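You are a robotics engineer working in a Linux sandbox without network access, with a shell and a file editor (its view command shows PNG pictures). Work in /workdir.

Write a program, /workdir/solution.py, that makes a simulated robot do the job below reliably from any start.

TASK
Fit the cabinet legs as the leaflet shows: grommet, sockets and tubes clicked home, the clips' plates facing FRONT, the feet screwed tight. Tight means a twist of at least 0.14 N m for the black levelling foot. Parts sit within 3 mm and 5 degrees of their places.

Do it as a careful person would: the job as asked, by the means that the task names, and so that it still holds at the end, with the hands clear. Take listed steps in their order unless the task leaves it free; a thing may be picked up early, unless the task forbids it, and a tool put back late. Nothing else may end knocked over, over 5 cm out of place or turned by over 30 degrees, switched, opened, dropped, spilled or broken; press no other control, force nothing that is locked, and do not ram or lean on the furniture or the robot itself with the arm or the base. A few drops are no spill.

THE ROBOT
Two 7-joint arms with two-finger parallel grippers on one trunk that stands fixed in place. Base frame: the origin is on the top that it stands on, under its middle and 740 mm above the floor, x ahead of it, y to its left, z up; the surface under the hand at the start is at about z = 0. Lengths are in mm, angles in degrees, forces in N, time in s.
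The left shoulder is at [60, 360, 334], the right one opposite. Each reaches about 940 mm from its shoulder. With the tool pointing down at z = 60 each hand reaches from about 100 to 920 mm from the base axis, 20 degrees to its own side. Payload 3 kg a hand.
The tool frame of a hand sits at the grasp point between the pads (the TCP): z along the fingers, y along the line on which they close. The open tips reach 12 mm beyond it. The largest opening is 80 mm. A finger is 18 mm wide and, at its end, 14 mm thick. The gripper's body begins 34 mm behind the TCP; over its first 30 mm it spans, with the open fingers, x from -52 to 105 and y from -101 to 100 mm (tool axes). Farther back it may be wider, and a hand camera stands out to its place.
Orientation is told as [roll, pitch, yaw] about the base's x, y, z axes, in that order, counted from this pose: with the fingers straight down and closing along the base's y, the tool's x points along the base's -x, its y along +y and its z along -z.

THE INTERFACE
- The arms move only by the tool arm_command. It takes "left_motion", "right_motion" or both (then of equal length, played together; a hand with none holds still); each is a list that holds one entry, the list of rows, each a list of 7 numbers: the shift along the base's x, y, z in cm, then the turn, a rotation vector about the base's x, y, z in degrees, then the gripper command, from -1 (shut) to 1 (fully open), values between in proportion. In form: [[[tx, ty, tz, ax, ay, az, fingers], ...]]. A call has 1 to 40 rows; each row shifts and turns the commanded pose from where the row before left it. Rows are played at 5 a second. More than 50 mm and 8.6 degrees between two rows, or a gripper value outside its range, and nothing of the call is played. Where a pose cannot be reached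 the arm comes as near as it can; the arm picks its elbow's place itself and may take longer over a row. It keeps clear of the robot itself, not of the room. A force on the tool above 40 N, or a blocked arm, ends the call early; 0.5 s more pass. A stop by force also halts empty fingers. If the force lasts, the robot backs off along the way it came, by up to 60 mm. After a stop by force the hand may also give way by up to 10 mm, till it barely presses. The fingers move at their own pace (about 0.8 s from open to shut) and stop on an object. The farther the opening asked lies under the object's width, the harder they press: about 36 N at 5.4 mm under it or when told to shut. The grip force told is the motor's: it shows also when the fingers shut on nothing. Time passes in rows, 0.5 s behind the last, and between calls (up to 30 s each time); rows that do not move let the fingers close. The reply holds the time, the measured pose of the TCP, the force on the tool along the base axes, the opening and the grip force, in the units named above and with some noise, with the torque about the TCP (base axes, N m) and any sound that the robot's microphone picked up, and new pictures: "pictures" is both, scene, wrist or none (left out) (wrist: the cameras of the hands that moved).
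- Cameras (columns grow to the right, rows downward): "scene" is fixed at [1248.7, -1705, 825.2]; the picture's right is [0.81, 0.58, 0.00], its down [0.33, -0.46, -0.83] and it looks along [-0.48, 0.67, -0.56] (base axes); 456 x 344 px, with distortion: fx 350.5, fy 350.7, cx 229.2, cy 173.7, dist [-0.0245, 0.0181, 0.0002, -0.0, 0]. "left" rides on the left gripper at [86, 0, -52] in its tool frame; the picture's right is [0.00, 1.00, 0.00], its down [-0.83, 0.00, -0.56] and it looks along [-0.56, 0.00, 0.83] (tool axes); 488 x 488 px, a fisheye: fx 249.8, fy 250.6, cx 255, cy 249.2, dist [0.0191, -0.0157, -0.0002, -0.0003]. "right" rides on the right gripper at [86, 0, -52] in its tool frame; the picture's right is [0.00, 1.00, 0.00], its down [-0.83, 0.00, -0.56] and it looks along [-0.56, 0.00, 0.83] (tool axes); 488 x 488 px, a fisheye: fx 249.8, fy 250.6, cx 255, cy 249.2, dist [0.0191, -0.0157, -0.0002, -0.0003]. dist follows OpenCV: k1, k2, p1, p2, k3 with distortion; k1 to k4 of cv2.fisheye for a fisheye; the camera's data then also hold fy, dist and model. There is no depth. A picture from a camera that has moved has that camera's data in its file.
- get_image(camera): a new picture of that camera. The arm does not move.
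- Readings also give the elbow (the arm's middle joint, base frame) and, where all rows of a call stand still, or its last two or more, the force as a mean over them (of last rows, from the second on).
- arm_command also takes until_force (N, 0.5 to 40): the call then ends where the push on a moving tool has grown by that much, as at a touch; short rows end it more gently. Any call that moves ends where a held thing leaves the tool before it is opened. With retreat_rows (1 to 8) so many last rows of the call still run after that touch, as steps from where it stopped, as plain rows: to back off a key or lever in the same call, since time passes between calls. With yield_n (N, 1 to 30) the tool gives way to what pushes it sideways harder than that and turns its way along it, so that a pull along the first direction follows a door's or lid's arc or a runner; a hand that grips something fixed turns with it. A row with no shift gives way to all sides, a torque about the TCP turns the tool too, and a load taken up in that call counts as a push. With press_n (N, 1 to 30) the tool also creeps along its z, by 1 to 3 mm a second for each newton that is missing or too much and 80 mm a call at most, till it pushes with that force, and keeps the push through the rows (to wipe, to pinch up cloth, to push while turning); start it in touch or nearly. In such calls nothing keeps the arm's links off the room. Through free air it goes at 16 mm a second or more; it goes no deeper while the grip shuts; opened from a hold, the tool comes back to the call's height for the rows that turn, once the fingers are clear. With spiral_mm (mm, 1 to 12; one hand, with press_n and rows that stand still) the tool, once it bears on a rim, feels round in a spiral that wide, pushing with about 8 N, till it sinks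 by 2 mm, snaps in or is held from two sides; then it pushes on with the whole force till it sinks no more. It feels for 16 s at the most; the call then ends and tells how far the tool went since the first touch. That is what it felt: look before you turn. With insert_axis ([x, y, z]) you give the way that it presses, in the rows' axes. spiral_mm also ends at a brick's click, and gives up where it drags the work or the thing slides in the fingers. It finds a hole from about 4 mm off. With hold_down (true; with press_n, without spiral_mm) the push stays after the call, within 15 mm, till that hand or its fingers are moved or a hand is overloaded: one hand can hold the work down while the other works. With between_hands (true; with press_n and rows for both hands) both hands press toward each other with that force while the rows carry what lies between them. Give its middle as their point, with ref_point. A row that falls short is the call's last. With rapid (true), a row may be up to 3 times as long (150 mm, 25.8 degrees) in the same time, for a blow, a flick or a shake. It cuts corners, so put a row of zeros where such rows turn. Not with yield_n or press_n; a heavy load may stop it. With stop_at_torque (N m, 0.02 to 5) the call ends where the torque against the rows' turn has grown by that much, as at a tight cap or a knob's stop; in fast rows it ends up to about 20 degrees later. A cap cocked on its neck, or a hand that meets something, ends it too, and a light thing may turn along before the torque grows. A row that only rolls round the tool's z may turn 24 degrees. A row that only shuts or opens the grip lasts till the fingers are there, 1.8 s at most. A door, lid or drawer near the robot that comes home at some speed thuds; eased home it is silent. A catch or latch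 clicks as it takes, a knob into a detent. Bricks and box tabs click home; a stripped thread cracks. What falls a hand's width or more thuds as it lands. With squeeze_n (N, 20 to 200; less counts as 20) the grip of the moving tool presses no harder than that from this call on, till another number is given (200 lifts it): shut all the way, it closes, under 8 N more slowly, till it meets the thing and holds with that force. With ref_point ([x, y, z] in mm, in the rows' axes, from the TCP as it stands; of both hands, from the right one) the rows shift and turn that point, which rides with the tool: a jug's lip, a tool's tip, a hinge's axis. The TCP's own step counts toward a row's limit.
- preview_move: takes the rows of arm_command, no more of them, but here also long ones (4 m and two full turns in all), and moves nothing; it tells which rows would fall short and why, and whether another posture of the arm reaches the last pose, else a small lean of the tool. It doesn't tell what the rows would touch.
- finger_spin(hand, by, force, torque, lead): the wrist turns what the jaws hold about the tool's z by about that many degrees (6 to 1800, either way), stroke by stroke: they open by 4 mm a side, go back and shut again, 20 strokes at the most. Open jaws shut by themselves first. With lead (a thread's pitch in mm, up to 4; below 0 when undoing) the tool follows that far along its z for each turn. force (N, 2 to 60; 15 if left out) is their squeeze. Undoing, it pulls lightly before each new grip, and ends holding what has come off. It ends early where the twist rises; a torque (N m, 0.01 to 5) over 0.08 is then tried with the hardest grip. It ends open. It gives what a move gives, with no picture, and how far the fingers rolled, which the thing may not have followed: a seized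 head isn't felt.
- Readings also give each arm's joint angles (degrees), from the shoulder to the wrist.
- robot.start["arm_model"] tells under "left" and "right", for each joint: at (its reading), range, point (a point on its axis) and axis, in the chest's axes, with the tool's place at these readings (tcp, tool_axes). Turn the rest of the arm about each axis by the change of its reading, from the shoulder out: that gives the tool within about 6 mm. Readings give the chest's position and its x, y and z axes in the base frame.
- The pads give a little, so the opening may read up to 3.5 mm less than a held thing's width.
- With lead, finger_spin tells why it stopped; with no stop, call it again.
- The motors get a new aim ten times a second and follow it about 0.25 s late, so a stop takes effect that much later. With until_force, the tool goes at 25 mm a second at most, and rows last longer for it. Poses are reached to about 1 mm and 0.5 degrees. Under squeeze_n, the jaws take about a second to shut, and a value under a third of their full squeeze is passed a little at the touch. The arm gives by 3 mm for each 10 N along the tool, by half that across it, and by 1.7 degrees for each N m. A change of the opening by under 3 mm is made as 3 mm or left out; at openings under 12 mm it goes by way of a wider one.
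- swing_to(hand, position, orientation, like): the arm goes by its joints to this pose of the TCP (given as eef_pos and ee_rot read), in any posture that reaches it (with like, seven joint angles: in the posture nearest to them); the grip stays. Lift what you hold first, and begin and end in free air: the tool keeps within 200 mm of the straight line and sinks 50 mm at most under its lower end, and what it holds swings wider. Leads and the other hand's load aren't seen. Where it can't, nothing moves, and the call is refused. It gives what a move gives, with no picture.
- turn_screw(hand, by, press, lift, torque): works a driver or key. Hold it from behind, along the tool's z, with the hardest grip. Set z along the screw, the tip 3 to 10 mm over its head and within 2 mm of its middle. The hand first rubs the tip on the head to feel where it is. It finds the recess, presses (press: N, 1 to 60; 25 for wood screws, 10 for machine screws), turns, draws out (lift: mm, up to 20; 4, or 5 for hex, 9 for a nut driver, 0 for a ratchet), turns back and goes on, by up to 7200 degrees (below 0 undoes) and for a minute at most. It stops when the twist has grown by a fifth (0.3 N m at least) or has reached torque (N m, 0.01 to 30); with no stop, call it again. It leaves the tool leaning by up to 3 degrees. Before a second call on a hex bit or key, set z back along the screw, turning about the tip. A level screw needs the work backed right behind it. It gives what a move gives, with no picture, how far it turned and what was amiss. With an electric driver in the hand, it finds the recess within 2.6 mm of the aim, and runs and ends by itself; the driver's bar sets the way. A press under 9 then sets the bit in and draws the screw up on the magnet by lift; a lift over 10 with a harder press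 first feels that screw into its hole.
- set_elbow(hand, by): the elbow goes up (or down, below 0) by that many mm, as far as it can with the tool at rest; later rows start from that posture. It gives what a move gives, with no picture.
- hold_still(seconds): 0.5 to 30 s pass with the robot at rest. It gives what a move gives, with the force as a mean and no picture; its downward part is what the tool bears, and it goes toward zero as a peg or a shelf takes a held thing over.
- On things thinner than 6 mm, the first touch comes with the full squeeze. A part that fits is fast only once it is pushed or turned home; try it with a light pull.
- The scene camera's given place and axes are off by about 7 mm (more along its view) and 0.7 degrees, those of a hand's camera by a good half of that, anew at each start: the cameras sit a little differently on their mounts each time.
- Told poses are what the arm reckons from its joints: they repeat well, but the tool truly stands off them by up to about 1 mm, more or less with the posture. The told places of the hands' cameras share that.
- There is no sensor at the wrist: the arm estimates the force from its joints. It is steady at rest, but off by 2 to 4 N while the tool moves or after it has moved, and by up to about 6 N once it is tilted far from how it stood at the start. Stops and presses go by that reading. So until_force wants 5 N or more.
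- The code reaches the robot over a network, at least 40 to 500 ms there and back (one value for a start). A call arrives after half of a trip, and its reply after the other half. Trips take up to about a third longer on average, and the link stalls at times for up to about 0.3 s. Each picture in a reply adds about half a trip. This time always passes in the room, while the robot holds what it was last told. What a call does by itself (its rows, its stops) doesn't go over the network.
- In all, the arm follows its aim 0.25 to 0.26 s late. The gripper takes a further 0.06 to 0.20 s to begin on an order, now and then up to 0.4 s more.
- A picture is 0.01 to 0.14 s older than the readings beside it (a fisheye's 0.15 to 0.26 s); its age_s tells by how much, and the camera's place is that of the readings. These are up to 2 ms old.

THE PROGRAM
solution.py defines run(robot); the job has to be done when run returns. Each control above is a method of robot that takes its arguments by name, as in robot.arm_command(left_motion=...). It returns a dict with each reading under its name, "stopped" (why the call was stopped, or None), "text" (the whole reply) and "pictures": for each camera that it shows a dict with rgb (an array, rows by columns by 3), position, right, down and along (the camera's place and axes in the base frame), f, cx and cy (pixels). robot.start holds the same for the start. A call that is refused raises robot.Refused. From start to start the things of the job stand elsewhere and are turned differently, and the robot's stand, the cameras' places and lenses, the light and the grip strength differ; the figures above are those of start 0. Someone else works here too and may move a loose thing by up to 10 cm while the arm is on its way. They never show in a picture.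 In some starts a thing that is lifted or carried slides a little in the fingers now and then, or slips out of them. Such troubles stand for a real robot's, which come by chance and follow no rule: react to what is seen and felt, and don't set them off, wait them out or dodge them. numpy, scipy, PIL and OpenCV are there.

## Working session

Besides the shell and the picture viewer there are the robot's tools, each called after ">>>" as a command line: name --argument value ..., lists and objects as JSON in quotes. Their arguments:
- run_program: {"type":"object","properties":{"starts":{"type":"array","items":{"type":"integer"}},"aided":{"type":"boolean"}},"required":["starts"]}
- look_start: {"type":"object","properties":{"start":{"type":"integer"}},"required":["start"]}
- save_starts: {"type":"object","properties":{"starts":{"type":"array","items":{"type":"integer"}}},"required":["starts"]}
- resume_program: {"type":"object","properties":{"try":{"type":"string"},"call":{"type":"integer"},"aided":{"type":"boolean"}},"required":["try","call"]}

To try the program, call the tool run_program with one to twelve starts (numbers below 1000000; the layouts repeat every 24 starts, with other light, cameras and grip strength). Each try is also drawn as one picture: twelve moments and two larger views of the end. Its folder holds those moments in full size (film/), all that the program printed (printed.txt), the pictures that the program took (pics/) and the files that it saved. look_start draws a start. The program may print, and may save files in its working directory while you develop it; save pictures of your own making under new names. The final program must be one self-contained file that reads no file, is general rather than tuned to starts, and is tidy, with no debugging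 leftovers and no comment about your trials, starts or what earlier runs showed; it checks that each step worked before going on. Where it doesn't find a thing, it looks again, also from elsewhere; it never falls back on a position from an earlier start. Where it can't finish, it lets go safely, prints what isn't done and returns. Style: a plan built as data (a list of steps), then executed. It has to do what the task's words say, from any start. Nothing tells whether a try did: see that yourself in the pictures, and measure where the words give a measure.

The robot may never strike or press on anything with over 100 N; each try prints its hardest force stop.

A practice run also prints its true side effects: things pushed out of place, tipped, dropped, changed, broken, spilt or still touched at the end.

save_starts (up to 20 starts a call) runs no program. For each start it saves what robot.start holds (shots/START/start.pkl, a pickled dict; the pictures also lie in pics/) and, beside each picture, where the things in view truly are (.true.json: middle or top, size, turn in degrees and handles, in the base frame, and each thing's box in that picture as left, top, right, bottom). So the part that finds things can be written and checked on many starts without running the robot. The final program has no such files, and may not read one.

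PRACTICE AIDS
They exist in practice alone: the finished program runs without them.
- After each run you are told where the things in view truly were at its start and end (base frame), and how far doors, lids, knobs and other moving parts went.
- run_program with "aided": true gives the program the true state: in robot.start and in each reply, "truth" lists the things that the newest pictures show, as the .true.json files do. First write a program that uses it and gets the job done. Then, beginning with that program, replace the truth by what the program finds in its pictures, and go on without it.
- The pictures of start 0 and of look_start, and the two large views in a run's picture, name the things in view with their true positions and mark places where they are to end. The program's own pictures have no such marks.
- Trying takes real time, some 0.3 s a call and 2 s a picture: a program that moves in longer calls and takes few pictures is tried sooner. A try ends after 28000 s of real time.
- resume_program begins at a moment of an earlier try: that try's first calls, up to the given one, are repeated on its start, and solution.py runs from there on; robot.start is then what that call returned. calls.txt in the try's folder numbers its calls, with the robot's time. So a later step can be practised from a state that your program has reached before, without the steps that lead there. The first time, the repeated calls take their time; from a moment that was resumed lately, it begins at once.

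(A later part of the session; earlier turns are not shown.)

```bash
cd /workdir && cat src/g_job.py src/z_dev.py harness.py off.py lg.sh
```

```text
# ---------------------------------------------------------------------------- the job

@dataclass(frozen=True)
class Fit:
    """How a part is held and where it goes. Heights are of its lower end, over the panel's top."""
    base: Shape | None      # the part that it goes into or onto; None for a hole
    grip: float             # the grasp point's height on the part
    width: float
    entry: float            # where it meets what it goes into
    seat: float


FITS = {GROMMET: Fit(None, 29, 45, 0, -12), SOCKET: Fit(None, 32, 45, 0, -9),
        TUBE: Fit(SOCKET, 78, 36, 29, 4.5), CLIP: Fit(TUBE, 19, 45, 92.5, 29),
        FOOT: Fit(TUBE, 35, 54, 92.5, 72.3)}


@dataclass
class Grasp:
    """A way to take a thing. A thing that does not stand has to be set down turned by swing."""
    hand: Hand
    thing: Thing
    stance: np.ndarray
    width: float
    opening: float = 80.0
    swing: float = 0.0
    merit: float = 0.0

    @property
    def hold(self):
        return inverse(tool_pose(self.stance)) @ self.thing.pose


class Job(Scene):

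    # ------------------------------------------------------------------ looking

    def find_panel(self):
        for hand in self.hands:
            self.locate_panel(hand)

    def find_parts(self):
        for side in ("left", "right"):
            self.survey(apply(self.panel, AREAS[side]))
        for shape in STOCK:
            self.seek(shape)

    def seat(self, hand, shape, place):
        """The pose of a part that is home."""
        return hole_at(hand.panel, place).pose @ pose(FITS[shape].seat * UP)

    def refind(self, thing, view, reach, freedom, also=()):
        """Fits a thing anew in a view, within reach of where it was."""
        others = [other for other in self.things if other.shape is not thing.shape or not overlap(other, thing)]
        others += also
        moved = best_offset(thing, [view], square_grid(reach, 1.0), others)
        return refine(moved, [view], freedom, others)

    def inspect(self, thing):
        """Looks closely at a thing that does not stand, from its ends and its side."""
        hand, heading = self.nearest_hand(thing.middle), bearing(thing.pose[:3, 2])
        for distance, pitch, aside in ((170, -22, 0), (210, -12, 35), (150, -30, -25)):
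            views = self.views_from(hand, [hand.equivalent(viewpoint(thing.middle, distance, heading + yaw, pitch))
                                           for yaw in np.array([0, 100, 180, 260]) + aside])
            if len(views) < 2:
                continue
            others = [other for other in self.things if other is not thing]
            seen = refine(best_offset(thing, views, square_grid(9, 1.5), others), views, (3, 3, 3, 8, 8, 8), others,
                          windows=(7, 5, 4, 3, 2, 2, 1.5))
            if seen.support < SEEN:
                break
            evidence = open_end_evidence(seen, views, others) if thing.shape is TUBE else 1.0
            if abs(evidence) > 0.25:
                thing.pose = rested(seen if evidence > 0 else flipped(seen), self.panel).pose
                return
        self.lose(thing)

    def lose(self, thing):
        self.loose.remove(thing)
        self.seek(thing.shape, thing.middle)
        raise Setback(f"a {thing.shape.name} is not where it was")

    def measure_hold(self, hand, view):
        """Fits the part in the fingers anew, in case it sits off or has slid."""
        expected, axes = hand.carried(), view.tool[:3, :3]
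        spin = 3 if expected.shape is CLIP else 0
        seen = refine(expected, [view], (2, 0.3, 0.15, 0.1, 0.15, spin), axes=axes)
        shifts = square_grid(12, 1.0)[:, (0, 2, 1)] @ axes.T
        starts = [best_offset(Thing(expected.shape, view.tool @ pose(rotation=turn(0, lean)) @ hand.held.pose),
                              [view], shifts) for lean in range(-24, 25, 4)]
        slid = max((refine(start, [view], (3, 0.3, 3, 0.1, 4, spin), axes=axes)
                    for start in sorted(starts, key=lambda start: -start.support)[:4] + [seen]),
                   key=lambda thing: thing.support)
        if slid.support > seen.support + 0.08:
            seen = slid
        if seen.support > 0.25:
            hand.held = Thing(seen.shape, inverse(view.tool) @ seen.pose, seen.support)

    # ------------------------------------------------------------------ taking

    def grasps(self, hand, thing):
        """All the ways in which a hand might close on a thing."""
        shape, tilt, fit = thing.shape, tilt_of(thing.pose), FITS[thing.shape]
        centre = apply(thing.pose, fit.grip * UP)
        if shape is CLIP:
            heading = bearing(thing.pose[:3, 0])
            for yaw in (0, 180, -20, 20, 160, 200):
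                yield Grasp(hand, thing, stance_at(centre, heading + yaw), fit.width, merit=-abs(wrap(2 * yaw)) / 20)
            for yaw in (-90, 90):
                yield Grasp(hand, thing, stance_at(centre + 6.1 * thing.pose[:3, 0], heading + yaw), 57.7, merit=-1)
        elif tilt < 10:
            for yaw in hand.yaws(centre, 15):
                yield Grasp(hand, thing, stance_at(centre, yaw), fit.width)
        else:
            heading = bearing(thing.pose[:3, 2])
            for grip in (72, 64, 56, 48) if shape is TUBE else (min(fit.grip, shape.height - 6),):
                centre = apply(thing.pose, grip * UP)
                centre[2] = max(centre[2] + 2, ground(self.panel, centre) + 19)
                for sense, pitch in itertools.product((1, -1), range(-25, 51, 5)):
                    yield Grasp(hand, thing, stance_at(centre, heading + 90 + 90 * sense, pitch), fit.width,
                                swing=sense * tilt)

    def placings(self, hand, hold, target, spin_free):
        """The stances in which a hand has a part, held like this, at the target; the easiest first."""
        stance = hand.equivalent(stance_of(target @ inverse(hold), 0))
        spins = hand.yaws(target[:3, 3], 15) - stance[3] if spin_free else (0,)
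        stances = [stance_of(target @ pose(rotation=turn(spin)) @ inverse(hold), stance[3] + spin) for spin in spins]
        return sorted((s for s in stances if hand.strain(s) < np.inf), key=hand.strain)

    def best_grasp(self, things, place):
        """The grasp with the most room and ease; one that goes straight to the place comes first."""
        options = []
        for thing, hand in itertools.product(things, self.hands):
            obstacles = self.obstacles(but=thing)
            for grasp in self.grasps(hand, thing):
                grasp.stance = hand.equivalent(grasp.stance)
                strain = hand.strain(grasp.stance)
                if strain == np.inf or abs(grasp.stance[4] + grasp.swing) > 78:
                    continue
                room, grasp.opening = max((min(self.column_room(grasp.stance, gap, obstacles, thing), cap), gap)
                                          for gap, cap in ((min(80, grasp.width + 22), 16), (grasp.width + 10, 7)))
                if grasp.swing:
                    setting = stance_at(grasp.hold[:3, 3] @ -grasp.hold[:3, :3], 0, grasp.stance[4] + grasp.swing)
                    room = min(room, apply(tool_pose(setting), BODY_POINTS)[:, 2].min() + 5)
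                    grasp.merit -= 30 + abs(setting[4]) / 20
                else:
                    stances = self.placings(hand, grasp.hold, self.seat(hand, thing.shape, place),
                                            thing.shape is not CLIP)
                    grasp.merit -= hand.strain(stances[0]) if stances else 15
                across = abs(apply(inverse(self.panel), thing.middle)[1])
                grasp.merit += room - strain - across / 60 - 60 * (room < 2) - 2 * (hand is not self.busy)
                options.append(grasp)
        if not options:
            raise Setback(f"no {things[0].shape.name} is within reach")
        return max(options, key=lambda grasp: grasp.merit)

    def pick(self, grasp):
        """Looks at the thing once more from just above it, closes on it and checks the grip."""
        hand, thing, hold = grasp.hand, grasp.thing, grasp.hold
        turning = 5 if thing.shape is CLIP or grasp.swing else 0
        self.travel(hand, raised(grasp.stance, thing.skin[:, 2].max() + 36 - grasp.stance[2]))
        hand.open(grasp.opening)
        seen = self.refind(thing, hand.look(), 6, (3, 3, 0.2, 0, 0, turning))
        if seen.support < SEEN:
            self.lose(thing)
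        thing.pose = seen.pose
        stance = stance_of(thing.pose @ inverse(hold), grasp.stance[3])
        hand.glide(raised(stance, hand.stance[2] - stance[2] - 8))
        if hand.feel_down(stance) and hand.stance[2] > stance[2] + 3:
            hand.glide(raised(hand.stance, 40), 10)
            self.lose(thing)
        hand.shut()
        if abs(hand.gap - grasp.width) > 3.5:
            hand.open(grasp.opening)
            hand.glide(raised(hand.stance, 40), 10)
            self.lose(thing)
        self.loose.remove(thing)
        hold = inverse(hand.tool) @ thing.pose
        hold[1, 3] = grasp.hold[1, 3] if thing.shape is CLIP and grasp.width > 50 else 0
        hand.held = Thing(thing.shape, hold)
        hand.glide(raised(hand.stance, 14), 6)

    def set_down(self, hand):
        """Stands the part in the hand on a free spot of the panel, where both hands can take it."""
        obstacles, options = self.obstacles(), []
        for x, y in itertools.product((-20, 20, 60), (-80, -40, 0, 40, 80)):
            target = hand.panel @ pose((x, y, 0))
            free = -Thing(hand.held.shape, target).depth(obstacles).max()
            for stance in self.placings(hand, hand.held.pose, target, True):
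                room = min(self.column_room(stance, 80, obstacles), free - 15, 25)
                options.append((room - 2 * hand.strain(stance) - np.hypot(x - 20, y) / 40, stance))
        stance = max(options, key=lambda option: option[0])[1]
        self.travel(hand, raised(stance, 25))
        target = hand.carried(stance).middle
        self.measure_hold(hand, hand.look())
        shape, lean = hand.held.shape, hand.carried().pose[:3, 2]
        upright = Rotation.align_vectors([UP], [lean])[0].as_matrix() @ hand.carried().pose[:3, :3]
        stance = stance_of(pose((*target[:2], PANEL_TOP), upright) @ inverse(hand.held.pose), stance[3])
        hand.glide(raised(stance, 12))
        hand.feel_down(raised(stance, -4), 5)
        thing = rested(hand.carried(), self.panel)
        hand.open(hand.gap + 20)
        self.loose.append(thing)
        hand.glide(raised(hand.stance, thing.skin[:, 2].max() + 30 - hand.stance[2]), 12)

    def fetch(self, shape, place):
        """Gets a part of this shape, upright, into a hand that can take it to the place."""
        for hand in self.hands:
            if hand.held:
                return hand
        for _ in range(4):
            if not any(thing.shape is shape for thing in self.loose):
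                self.seek(shape)
            things = [thing for thing in self.loose if thing.shape is shape]
            if not things:
                raise Setback(f"no {shape.name} is to be seen")
            grasp = self.best_grasp(things, place)
            if grasp.swing:
                self.inspect(grasp.thing)
                grasp = self.best_grasp([grasp.thing], place)
            self.pick(grasp)
            hand = grasp.hand
            if not grasp.swing and self.placings(hand, hand.held.pose, self.seat(hand, shape, place), shape is not CLIP):
                return hand
            self.set_down(hand)
        raise Setback(f"no {shape.name} comes to hand")

    # ------------------------------------------------------------------ fitting

    def enter(self, hand, place):
        """Lines the part in the hand up with its place by eye, and starts it there.

        Gives the stance in which the part is home.
        """
        shape = hand.held.shape
        fit, seat, obstacles = FITS[shape], self.seat(hand, shape, place), self.obstacles()
        stances = self.placings(hand, hand.held.pose, seat, shape is not CLIP)
        over = fit.entry - fit.seat
        stance = min(stances, key=lambda s: hand.strain(s) + abs(s[3] - hand.stance[3]) / 90
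                     - min(10, self.room(raised(s, over), hand.gap, obstacles)))
        spun = tool_pose(stance) @ hand.held.pose
        self.travel(hand, raised(stance, over + 50))
        view = hand.look()
        self.measure_hold(hand, view)
        base = Thing(fit.base, self.seat(hand, fit.base, place)) if fit.base else hole_at(hand.panel, place)
        seen = self.refind(base, view, 3, (2, 2, 0.2, 0, 0, 0), [hand.carried()])
        if seen.support < 0.25:
            raise Setback(f"the place for the {shape.name} is not to be seen")
        target = shifted(spun, (seen.pose - base.pose)[:3, 3] * (1, 1, 0))
        home = stance_of(target @ inverse(hand.held.pose), stance[3])
        if shape is not CLIP:
            home = stance_of(target @ pose(rotation=turn(stance[3] - home[3])) @ inverse(hand.held.pose), stance[3])
        hand.glide(raised(home, over + 8), 15)
        hand.glide(raised(home, over + 5))
        lowest = raised(home, 18 if shape is CLIP else -1)
        for radius in (3, 5, None):
            if not hand.feel_down(lowest) or hand.stance[2] < home[2] + over - 4:
                return home
            if radius:
                hand.stay(2, press_n=9, spiral_mm=radius)
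                if hand.clicked:
                    return home
                hand.ease()
        hand.glide(raised(home, over + 20), 8)
        raise Setback(f"the {shape.name} does not go in")

    def let_go(self, hand, place):
        """Leaves the part in its place, and gives it as it is seen from above."""
        shape = hand.held.shape
        hand.open(hand.gap + 14)
        expected = self.fitted[shape, place] = Thing(shape, self.seat(hand, shape, place))
        top = PANEL_TOP + max(FITS[shape].seat + shape.height, FITS[shape].entry)
        hand.glide(raised(hand.stance, top + 40 - hand.stance[2]), 12)
        return self.refind(expected, hand.look(), 3, (1, 1, 4, 0, 0, 5 * (shape is CLIP)))

    def click_in(self, shape, place):
        hand = self.fetch(shape, place)
        home = self.enter(hand, place)
        for force in (22, 27, 30):
            if hand.clicked:
                break
            hand.stay(12, press_n=force)
        clicked = hand.clicked
        hand.ease()
        self.let_go(hand, place)

    def slip_on(self, shape, place):
        hand = self.fetch(shape, place)
        self.enter(hand, place)
        self.let_go(hand, place)

    def screw_in(self, shape, place):
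        hand = self.fetch(shape, place)
        self.enter(hand, place)
        self.let_go(hand, place)

    def clear_hands(self):
        for hand in self.hands:
            self.park(hand)


LEGS = ("right rear", "right front", "left front", "left rear")
PLAN = [
    (Job.find_panel,),
    (Job.find_parts,),
    (Job.click_in, GROMMET, "middle"),
    *[(Job.click_in, SOCKET, place) for place in ("left front", "left rear", "right front", "right rear")],
    *[(Job.click_in, TUBE, place) for place in LEGS],
    *[(Job.slip_on, CLIP, place) for place in ("left front", "right front")],
    *[(Job.screw_in, FOOT, place) for place in LEGS],
    (Job.clear_hands,),
]


def run(robot):
    job = Job(robot)
    for action, *arguments in PLAN:
        for attempt in range(4):
            try:
                action(job, *arguments)
                break
            except Setback as setback:
                print(setback)
        else:
            return


# ==== dev harness ====
import sys; sys.path.insert(0, '/workdir')
import harness
run = harness.wrap(globals())
import pickle, time, os, traceback, json
import numpy as np
np.set_printoptions(precision=1,suppress=True,linewidth=250)
def short(t): return t['name'].split()[-1]
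class Proxy:
    def __init__(s,robot):
        s._r=robot; s.t0=time.time(); s.start=robot.start; s.Refused=robot.Refused; s.calls=0; s.n=0; s.last=robot.start; s.f=open('log.txt','w'); s.truth=None; s.G=None
        for t in [robot.start]: s.see(t)
    def log(s,*a): print(*a,file=s.f,flush=True)
    def see(s,r):
        if r.get('truth'): s.truth=r['truth']
    def near(s,p,rad=30,name=None):
        return [t for t in (s.truth or []) if 'centre' in t and np.hypot(t['centre'][0]-p[0],t['centre'][1]-p[1])<rad and (name is None or short(t)==name) and short(t) in('tube','foot','socket','clip','grommet')]
    def get_image(s,camera):
        im=s._r.get_image(camera=camera); s.calls+=1; s.see(im)
        c=dict(im['pictures'][camera]); c['truth']=im.get('truth'); c['reading']={k:v for k,v in s.last.items() if k not in('pictures','truth','arm_model')}
        j=s.G.get('_job')
        if j:
            h=[h for h in j.hands if h.side==camera][0]; c['mount']=h.mount; c['panel']=h.panel; c['white']=h.white
            c['held']=h.held and (h.held.shape.name,h.held.pose); c['things']=[(t.shape.name,t.pose) for t in j.things]
        pickle.dump(c,open(f'p{s.n:02d}.pkl','wb')); s.log(f'  #{s.calls} pic {s.n}'); s.n+=1
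        return im
    def __getattr__(s,name):
        fn=getattr(s._r,name)
        def call(**kw):
            r=fn(**kw); s.calls+=1; s.see(r)
            if 'left_eef_pos' not in r: return r
            s.last=r
            h=kw.get('hand') or ('left' if 'left_motion' in kw else 'right')
            o={k:v for k,v in kw.items() if 'motion' not in k and k!='hand'}
            extra=[l[:150] for l in r['text'].split('\n') if not l.startswith(('left_','right_','chest','time','truth','stop')) and 'allow a turn' not in l]
            T=[(short(t)[:2],*[round(x,1) for x in t['centre']],t['yaw'],t['tilt']) for t in s.near(r[h+'_eef_pos'],25)]
            n=len(kw[h+'_motion'][0]) if h+'_motion' in kw else name
            s.log(f"  #{s.calls} t{r['time']:.0f}/{time.time()-s.t0:.0f} {h[0]} {n}{o or ''}",np.array(r[h+'_eef_pos']),np.array(r[h+'_ee_rot']),'F',np.array(r[h+'_contact_force']),'Mz',r[h+'_moment'][2],'gap',r[h+'_finger_gap'],'q',[round(a) for a in r[h+'_joint angles']],('STOP '+r['stopped'][:170]) if r['stopped'] else '',extra or '','T',T or '')
            return r
        return call
def wrap(G):
    orig=G['run']; Job=G['Job']
    def run(robot):
        P=Proxy(robot); P.G=G; G['_P']=P
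        def fmt(t):
            if t is None: return 'None'
            s=f"{t.shape.name} {t.middle} tilt {G['tilt_of'](t.pose):.1f} sup {t.support:.2f}"
            mid=t.middle+(t.pose[:3,0]*6.1 if t.shape.name=='clip' else 0)
            if t.shape.name=='clip': s+=f" yaw {G['bearing'](t.pose[:3,0]):.1f}"
            T=P.near(mid,40,t.shape.name)
            if T:
                u=min(T,key=lambda u:np.linalg.norm(mid-u['centre'])); s+=f" ERR {mid-u['centre']} ttilt {u['tilt']}"+(f" tyaw {u['yaw']-90}" if t.shape.name=='clip' else '')
            return s
        def patch(cls,name,after=None,before=None):
            if not hasattr(cls,name): return
            f=getattr(cls,name); f=getattr(f,'_orig',f)
            def g(self,*a,**k):
                if before: before(self,*a)
                r=f(self,*a,**k)
                if after: after(self,r,*a)
                return r
            g._orig=f; g.__name__=f.__name__; setattr(cls,name,g)
        patch(Job,'__init__',lambda j,r,*a:G.__setitem__('_job',j))
        patch(Job,'refind',lambda j,r,t,*a:P.log('REFIND',fmt(r),'moved',r.middle-t.middle))
        patch(Job,'measure_hold',lambda j,r,h,v:P.log('HOLD',fmt(h.carried()),'sup',round(h.held.support,2),'shift',h.held.middle-P.before),lambda j,h,v:setattr(P,'before',h.held.middle))
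        patch(Job,'survey',lambda j,r,c,*a:[P.log('SURVEY',c)]+[P.log('   found',fmt(t)) for t in j.loose if G['apart'](t.middle,c)<280])
        patch(Job,'inspect',lambda j,r,t:P.log('INSPECT',fmt(t),'heading',round(G['bearing'](t.pose[:3,2]))))
        patch(Job,'best_grasp',lambda j,g,*a:P.log('GRASP',g.hand.side,g.stance,'open',g.opening,'swing',round(g.swing),'merit',round(g.merit,1)))
        patch(Job,'locate_panel',lambda j,r,h:P.log('PANEL',h.side,h.panel[:3,3],round(G['bearing'](h.panel[:3,0]),2),'mount',h.mount[:3,3]))
        def step(f):
            def g(job,*a):
                P.log('STEP',f.__name__,*[getattr(x,'name',x) for x in a],'at call',P.calls)
                try: return f(job,*a)
                except G['Setback'] as e: P.log('SETBACK',e); raise
            g.__name__=f.__name__; g.__doc__=f.__doc__; return g
        plan=list(G['PLAN']); G['PLAN'][:]=[(step(s[0]),*s[1:]) for s in plan]
        t=time.time()
        try: orig(P)
        except Exception: P.log('CRASH',traceback.format_exc()); print(traceback.format_exc()[-700:])
        finally: G['PLAN'][:]=plan
        P.log('END',P.calls,'calls',P.n,'pics',round(time.time()-t),'s real',round(time.process_time()),'cpu')
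    return run
from sol import *
import pickle,time
np.set_printoptions(precision=2,suppress=True,linewidth=200)
def L(run,i): return pickle.load(open(f'runs/{run}/p{i:02d}.pkl','rb'))
def hand_of(c):
    r=c['reading']; return min(('left','right'),key=lambda h:np.linalg.norm(np.array(r[h+'_eef_pos'])-c['position']))
def V(c,mount=np.eye(4)):
    r=c['reading']; h=hand_of(c)
    a=r[h+'_ee_rot']
    v=View(c,pose(r[h+'_eef_pos'],turn(a[2],a[1],a[0])@FINGERS_DOWN),r[h+'_finger_gap'],mount); v.truth=c['truth']; v.hand=h
    return v
def draw(v,things,scale=2,crop=None,mask=False,others=()):
    im=(255*(v.rgb[:,:,::-1]/255)**0.6).astype('u1')
    if mask: im[~v.clear]=(im[~v.clear]*0.6+np.array([80,0,0])).astype('u1')
    im=cv2.resize(im,None,fx=scale,fy=scale,interpolation=cv2.INTER_CUBIC)
    for t in things:
        p,n,s=v.edges(t,others)
        for q in v.project(p): cv2.circle(im,tuple(np.round(((q+.5)*scale-.5)*4).astype(int)),3,(0,0,255),-1,cv2.LINE_AA,2)
    if crop is not None:
        (cx,cy),h=crop; im=cv2.getRectSubPix(im,(int(2*h*scale),)*2,(float(cx*scale),float(cy*scale)))
    return im
def sheet(ims,cols,out='v/a.png'):
    h=max(i.shape[0] for i in ims); ims=[cv2.resize(i,(h,h)) if i.shape[:2]!=(h,h) else i for i in ims]
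    while len(ims)%cols: ims.append(np.zeros_like(ims[0]))
    cv2.imwrite(out,np.vstack([np.hstack(ims[i:i+cols]) for i in range(0,len(ims),cols)]))
SH={'grommet':GROMMET,'socket':SOCKET,'tube':TUBE,'clip':CLIP,'foot':FOOT}
def VV(run,i):
    c=L(run,i); v=V(c,c['mount']); v.things=[Thing(SH[n],p) for n,p in c['things']]; v.held=c['held'] and Thing(SH[c['held'][0]],v.tool@c['held'][1]); v.panel=c['panel']; v.white=c['white']
    return v
#!/bin/bash
# usage: lg.sh run fromPattern count [width]
grep -m1 -A$3 -- "$2" runs/$1/log.txt | sed 's/ tilt / t/; s/ttilt/tt/; s/  */ /g; s/\[ /[/g; s/stopped in row/row/; s/the force on the tool changed.*T /force T /; s/ q \[[^]]*\]//; s/\.0\([,)]\)/\1/g; s/until_force/uf/' | cut -c1-${4:-190}
```

View /workdir/start0/pics/000_scene.png

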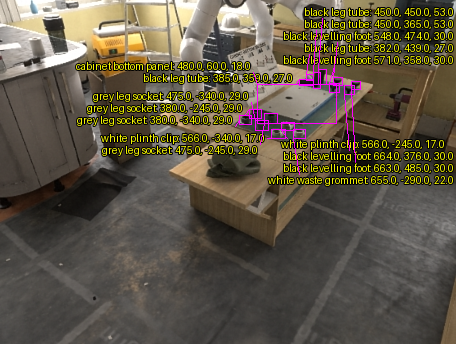

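```bash
cd /workdir && ls runs/ && ls && for r in runs/0{07,08,09,10,11,12}*; do echo $r; ls $r | head -20 | tr '\n' ' '; echo; done
```

```text
002_start1
004_start0
005_start0
006_start1
007_start2
008_start2
009_start2
010_start2
011_start2
012_start2
013_start1
013_start4
013_start6
013_start9
014_start2
015_start1
015_start2
015_start6
015_start9
__pycache__
build.sh
cam.py
dev.py
harness.py
lg.sh
log.sh
mont.py
off.py
pics
runs
shots
sol.py
solution.py
src
start0
t_cal.py
t_col.py
t_dims.py
t_prof.py
t_prof2.py
t_search.py
truth.py
v
runs/007_start2
calls.txt film film.png p00.pkl p01.pkl p02.pkl p03.pkl p04.pkl p05.pkl p06.pkl p07.pkl p08.pkl p09.pkl p10.pkl p11.pkl p12.pkl p13.pkl p14.pkl p15.pkl p16.pkl 
runs/008_start2
calls.txt film film.png p00.pkl p01.pkl p02.pkl p03.pkl p04.pkl p05.pkl p06.pkl p07.pkl p08.pkl p09.pkl p10.pkl p11.pkl p12.pkl p13.pkl p14.pkl p15.pkl pics 
runs/009_start2
calls.txt film film.png p00.pkl p01.pkl p02.pkl p03.pkl p04.pkl p05.pkl p06.pkl p07.pkl p08.pkl p09.pkl p10.pkl p11.pkl p12.pkl p13.pkl p14.pkl p15.pkl p16.pkl 
runs/010_start2
calls.txt film film.png p00.pkl p01.pkl p02.pkl p03.pkl p04.pkl p05.pkl p06.pkl p07.pkl p08.pkl p09.pkl p10.pkl p11.pkl p12.pkl p13.pkl p14.pkl p15.pkl p16.pkl 
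runs/011_start2
calls.txt film film.png p00.pkl pics printed.txt solution.py 
runs/012_start2
calls.txt film film.png p00.pkl pics printed.txt solution.py 
```

```bash
cd /workdir && ./lg.sh 015_start1 'STEP screw_in foot right rear' 70 220
```

```text
STEP screw_in foot right rear at call 302
GRASP left [687.5 257.4 44. -54.3 0. 0. ] open 76 swing 0 merit 9.0
 #303 t650/1253 r 17 [400.5 -560.5 320.4] [-0.2 -0.1 -44.9] F [0.5 2. 0.5] Mz -0.01 gap 58.6 T 
 #304 t654/1258 l 19 [687.8 257.6 87. ] [0. 0.1 -54.4] F [-0.7 0.8 0.5] Mz 0.03 gap 49.9 T [('fo', 687, 258, 30, 17, 0)]
 #305 t656/1261 l 2 [687.8 257.8 87. ] [0. 0.1 -54.4] F [-0.7 0.8 0.5] Mz 0.0 gap 76.0 T [('fo', 687, 258, 30, 17, 0)]
 #306 pic 62
REFIND foot [687.7 257. 29.7] t0.0 sup 0.50 ERR [0.7 -1. -0.3] tt 0 moved [0.3 -0.4 -0.3]
 #307 t658/1264 l 5 [687.8 257.4 78.8] [-0.1 0.1 -54.4] F [0. -0.5 -0.3] Mz 0.06 gap 76.0 T [('fo', 687, 258, 30, 17, 0)]
 #308 t660/1266 l 10{'uf': 6.0} [688.3 257.5 44.1] [0. -0.4 -54.4] F [1.5 0.5 -1.1] Mz -0.09 gap 76.0 T [('fo', 687, 258, 30, 17, 0)]
 #309 t662/1271 l 3 [687.5 257.1 44. ] [0.4 -0.5 -54.4] F [-0.6 0.4 -0.3] Mz 0.0 gap 53.9 T [('fo', 687, 258, 30, 17, 0)]
 #310 t664/1277 l 7 [688. 257.7 57.1] [0.4 -0.5 -54.4] F [2.4 0. -0.9] Mz 0.0 gap 53.9 T [('fo', 687, 258, 43, 17, 0)]
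 #311 t666/1281 l 8 [687.4 257.1 134.7] [0.4 -0.4 -54.4] F [0.9 1.2 -1.6] Mz -0.02 gap 53.9 T [('fo', 687, 258, 121, 17, 0)]
 #312 t671/1289 l 22 [397.3 -219.9 205.3] [0.2 -0.6 -59.5] F [0.4 1.7 -0.9] Mz 0.0 gap 53.9 T [('so', 398, -221, 37, 96, 1), ('tu', 398, -221, 76, 84, 1), ('fo', 397, -219, 191, 12, 0)]
 #313 pic 63
HOLD foot [398.4 -222.8 189.7] t0.6 sup 1.00 ERR [1.4 -3.8 -1.3] tt 0 sup 0.52 shift [-2.8 -0.7 1.3]
REFIND tube [398. -222.6 75.4] t0.0 sup 0.75 ERR [-0. -1.6 -0.6] tt 1 moved [0.2 -2.8 -0.1]
 #314 t674/1294 l 7 [397. -220. 164.1] [0.2 0. -60. ] F [0.1 0.6 -0.3] Mz -0.1 gap 53.9 T [('so', 398, -221, 37, 96, 1), ('tu', 398, -221, 76, 84, 1), ('fo', 397, -219, 150, 11, 1)]
 #315 t675/1297 l 5 [397.4 -219.9 161.1] [0.7 0.1 -59.5] F [0.1 0.4 -1.1] Mz -0.09 gap 53.9 T [('so', 398, -221, 37, 96, 1), ('tu', 398, -221, 76, 84, 1), ('fo', 397, -219, 147, 12, 1)]
 #316 t677/1304 l 8{'uf': 6.0} [396.9 -220.1 143.6] [0.2 0. -60. ] F [0.5 1.3 0.2] Mz -0.08 gap 53.9 STOP row 6 (left hand): force T [('so', 397, -220, 37, 96, 0), ('tu', 397, -220, 76, 84, 0), ('fo', 397, -220, 130, 11,
 #317 t678/1310 l 2 [396.9 -220.1 143.6] [0.2 0. -60. ] F [0.5 1.2 -0.2] Mz -0.06 gap 67.9 T [('so', 397, -220, 37, 96, 0), ('tu', 397, -220, 76, 84, 0), ('fo', 397, -220, 130, 11, 0)]
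 #318 t681/1312 l 8 [396.4 -219.8 182.3] [0.2 0. -60. ] F [0.5 0.7 -1.3] Mz 0.03 gap 67.9 T [('so', 397, -220, 37, 96, 0), ('tu', 397, -220, 76, 84, 0), ('fo', 397, -220, 130, 11, 0)]
 #319 pic 64
REFIND foot [399.9 -223.4 121.6] t0.0 sup 0.29 ERR [2.9 -3.4 -8.4] tt 0 moved [2.2 -3.6 1.3]
STEP screw_in foot right front at call 319
GRASP left [546.8 279.4 44. -54.4 0. 0. ] open 76 swing 0 merit 8.7
 #320 t683/1316 l 6 [396.5 -219.9 219.7] [0.2 0. -60. ] F [0.2 1.1 -1.4] Mz -0.07 gap 67.9 T [('so', 397, -220, 37, 96, 0), ('tu', 397, -220, 76, 84, 0), ('fo', 397, -220, 130, 11, 0)]
 #321 t685/1318 l swing_to{'position': [396.5, -219.9, 219.7], 'orientation': [0.2, 0, -60.0], 'like': [59.92079059532282, 27.56975396081689, 0, 96.99545748256386, 0, 55.53472880973479, -0.017116242378044433]} [396.6 -22
 #322 t690/1322 l 21 [546.4 279.7 121.7] [-0.2 0. -54.8] F [1. -0.6 -0.8] Mz 0.02 gap 67.9 T [('fo', 547, 279, 30, 89, 0)]
 #323 t692/1325 l 7 [547.3 279.3 87. ] [0.3 0. -54.3] F [-0.2 -0.5 -0.1] Mz 0.07 gap 67.9 T [('fo', 547, 279, 30, 89, 0)]
 #324 t693/1326 l 2 [547.3 279.4 87. ] [0.3 0. -54.3] F [-0.3 -0.5 -0.2] Mz 0.09 gap 75.7 T [('fo', 547, 279, 30, 89, 0)]
 #325 pic 65
REFIND foot [547.2 278.4 29.7] t0.0 sup 0.43 ERR [0.2 -0.6 -0.3] tt 0 moved [0.4 -1. -0.3]
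 #326 t695/1328 l 5 [547. 278.3 79.5] [-0.2 -0.1 -54.3] F [1. 1.4 -1. ] Mz -0.01 gap 75.7 T [('fo', 547, 279, 30, 89, 0)]
 #327 t698/1331 l 10{'uf': 6.0} [547.5 278.3 43.3] [-0.2 0. -54.2] F [0.7 1.8 -0.5] Mz 0.01 gap 75.7 T [('fo', 547, 279, 30, 89, 0)]
 #328 t699/1337 l 3 [547.5 278.3 43.3] [-0.2 -0.1 -54.3] F [0.8 1.7 -0.4] Mz -0.03 gap 53.4 T [('fo', 547, 279, 30, 89, 0)]
 #329 t701/1343 l 7 [546.7 278.5 57. ] [-0.2 -0.1 -54.3] F [1.4 1.3 -2.5] Mz -0.13 gap 53.4 T [('fo', 546, 279, 44, 89, 0)]
 #330 t704/1347 l 10 [546.6 278.7 157.5] [-0.2 -0.1 -54.3] F [0.5 1. -0.7] Mz 0.01 gap 53.4 T [('fo', 546, 279, 144, 89, 0)]
 #331 t709/1356 l 20 [561.9 -221.1 204.1] [0.2 0.1 -49.1] F [0.8 1. -1. ] Mz 0.01 gap 53.4 T [('cl', 568, -220, 63, 89, 0), ('so', 561, -220, 36, 91, 0), ('fo', 562, -221, 191, 94, 0), ('tu', 561, -220, 75, 86, 0)]
 #332 pic 66
HOLD foot [563.3 -223. 189.4] t0.6 sup 1.00 ERR [1.3 -2. -0.6] tt 0 sup 0.49 shift [-2.6 -0.2 1.1]
REFIND tube [561.2 -220.3 75.4] t0.0 sup 0.79 ERR [0.2 -0.3 0.4] tt 0 moved [-0.6 -0.3 -0.1]
 #333 t711/1361 l 7 [560.6 -218.4 162.4] [-0.3 -0.3 -49.1] F [0.9 1.2 -1.9] Mz -0.06 gap 53.4 T [('cl', 568, -220, 63, 89, 0), ('so', 561, -220, 36, 91, 0), ('fo', 560, -218, 149, 94, 0), ('tu', 561, -220, 75, 86, 0)]
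 #334 t713/1363 l 5 [559.9 -217.9 160.9] [-0.3 -0.3 -49.1] F [1.7 1.4 -1. ] Mz -0.15 gap 53.4 T [('cl', 568, -220, 63, 89, 0), ('so', 561, -220, 36, 91, 0), ('fo', 560, -218, 148, 94, 0), ('tu', 561, -220, 75, 86, 0)]
 #335 t714/1372 l 8{'uf': 6.0} [560.2 -219.2 142.9] [-0.4 -0.4 -49.1] F [1.4 -1.3 -0.2] Mz -0.11 gap 53.4 STOP row 7 (left hand): force T [('cl', 567, -219, 63, 89, 1), ('so', 561, -220, 36, 91, 1), ('fo', 560, -219, 129
 #336 t716/1377 l 2 [560. -218.5 143. ] [-0.4 -0.3 -49.1] F [-0.3 0.8 -1.1] Mz -0.08 gap 67.3 T [('cl', 567, -219, 63, 89, 1), ('so', 561, -220, 36, 91, 1), ('fo', 560, -219, 130, 94, 1), ('tu', 561, -220, 75, 87, 1)]
 #337 t718/1379 l 8 [559.5 -218.2 180.8] [-0.4 -0.4 -49.1] F [0.3 1.7 -0.9] Mz -0.15 gap 67.3 T [('cl', 567, -219, 63, 89, 1), ('so', 561, -220, 36, 91, 1), ('fo', 560, -219, 130, 94, 1), ('tu', 561, -220, 75, 87, 1)]
 #338 pic 67
REFIND foot [564.1 -222.7 121.7] t0.0 sup 0.34 ERR [4.1 -3.7 -8.3] tt 1 moved [2.3 -2.7 1.4]
STEP screw_in foot left front at call 338
GRASP left [640.7 440.4 28.3 90.8 50. 0. ] open 64 swing -62 merit -34.0
 #339 t724/1387 l 25 [641.3 426.8 141.5] [0.3 -21.7 -169.1] F [-0.4 1. -0.2] Mz -0.21 gap 67.3 T [('fo', 641, 428, 20, -173, 61)]
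 #340 t725/1388 l 2 [641.4 426.8 141.5] [0.3 -21.7 -169.6] F [-0.1 0.5 -0.1] Mz -0.25 gap 80.0 T [('fo', 641, 428, 20, -173, 61)]
 #341 pic 68
 #342 t729/1392 l 15 [641.1 428. 141.4] [-0.1 -22.3 -89. ] F [-0.1 0.8 -1.4] Mz 0.01 gap 80.0 T [('fo', 641, 428, 20, -173, 61)]
 #343 pic 69
 #344 t733/1398 l 15 [641. 428. 141.3] [0.1 -21.9 -9.2] F [2.2 1.9 -0.7] Mz 0.1 gap 80.0 T [('fo', 641, 428, 20, -173, 61)]
 #345 pic 70
INSPECT foot [640.8 428.2 20.3] t62.1 sup 0.62 ERR [-0.2 0.2 0.3] tt 61 heading 91
GRASP left [640.5 440.5 28.8 91.2 50. 0. ] open 64 swing -62 merit -33.9
 #346 t739/1406 l 26 [641.1 439.4 90.4] [0.1 49.9 91.4] F [-0.9 0. -1.4] Mz -0.26 gap 80.0 T [('fo', 641, 428, 20, -173, 61)]
 #347 t740/1407 l 2 [641.1 439.4 90.4] [0.1 49.9 91.3] F [-0.9 0. -1.4] Mz -0.27 gap 64.1 T [('fo', 641, 428, 20, -173, 61)]
 #348 pic 71
REFIND foot [641.8 427.5 20.1] t62.1 sup 0.56 ERR [0.8 -0.5 0.1] tt 61 moved [1.1 -0.6 -0.2]
 #349 t742/1410 l 5 [641.5 439.7 82.7] [0.1 49.9 91.8] F [-0.1 1.7 -2.6] Mz -0.28 gap 64.1 T [('fo', 641, 428, 20, -173, 61)]
 #350 t746/1413 l 15{'uf': 6.0} [641.6 440.1 27.8] [-0.3 50.3 91.4] F [-0.1 1.2 -2.5] Mz -0.29 gap 64.1 T [('fo', 641, 428, 20, -173, 61)]
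 #351 t748/1416 l 3 [641.7 440.1 27.8] [-0.3 50.3 91.4] F [0.6 1.4 -2.4] Mz -0.34 gap 52.8 T [('fo', 642, 428, 20, -173, 60)]
 #352 t750/1420 l 7 [641.2 439.7 42.1] [-0.3 50.3 91.4] F [-1. 1.2 -2.6] Mz -0.22 gap 52.8 T [('fo', 641, 428, 34, -173, 60)]
 #353 t753/1426 l 11 [641.3 439.8 181.8] [-0.3 50.3 91.4] F [-1. 2.1 -1.8] Mz -0.17 gap 52.8 T [('fo', 641, 428, 174, -173, 60)]
 #354 t760/1441 l 33 [499.9 -77.7 182.1] [0.3 -11.9 -74.9] F [0.5 0.3 -1.6] Mz -0.03 gap 52.8 T [('fo', 501, -79, 168, 27, 2)]
 #355 t763/1447 l 11 [500.1 -79.3 86.8] [-0.2 -12. -74.7] F [0.5 0.4 -1.6] Mz -0.02 gap 52.8 T [('fo', 501, -81, 73, 27, 2)]
 #356 pic 72
```

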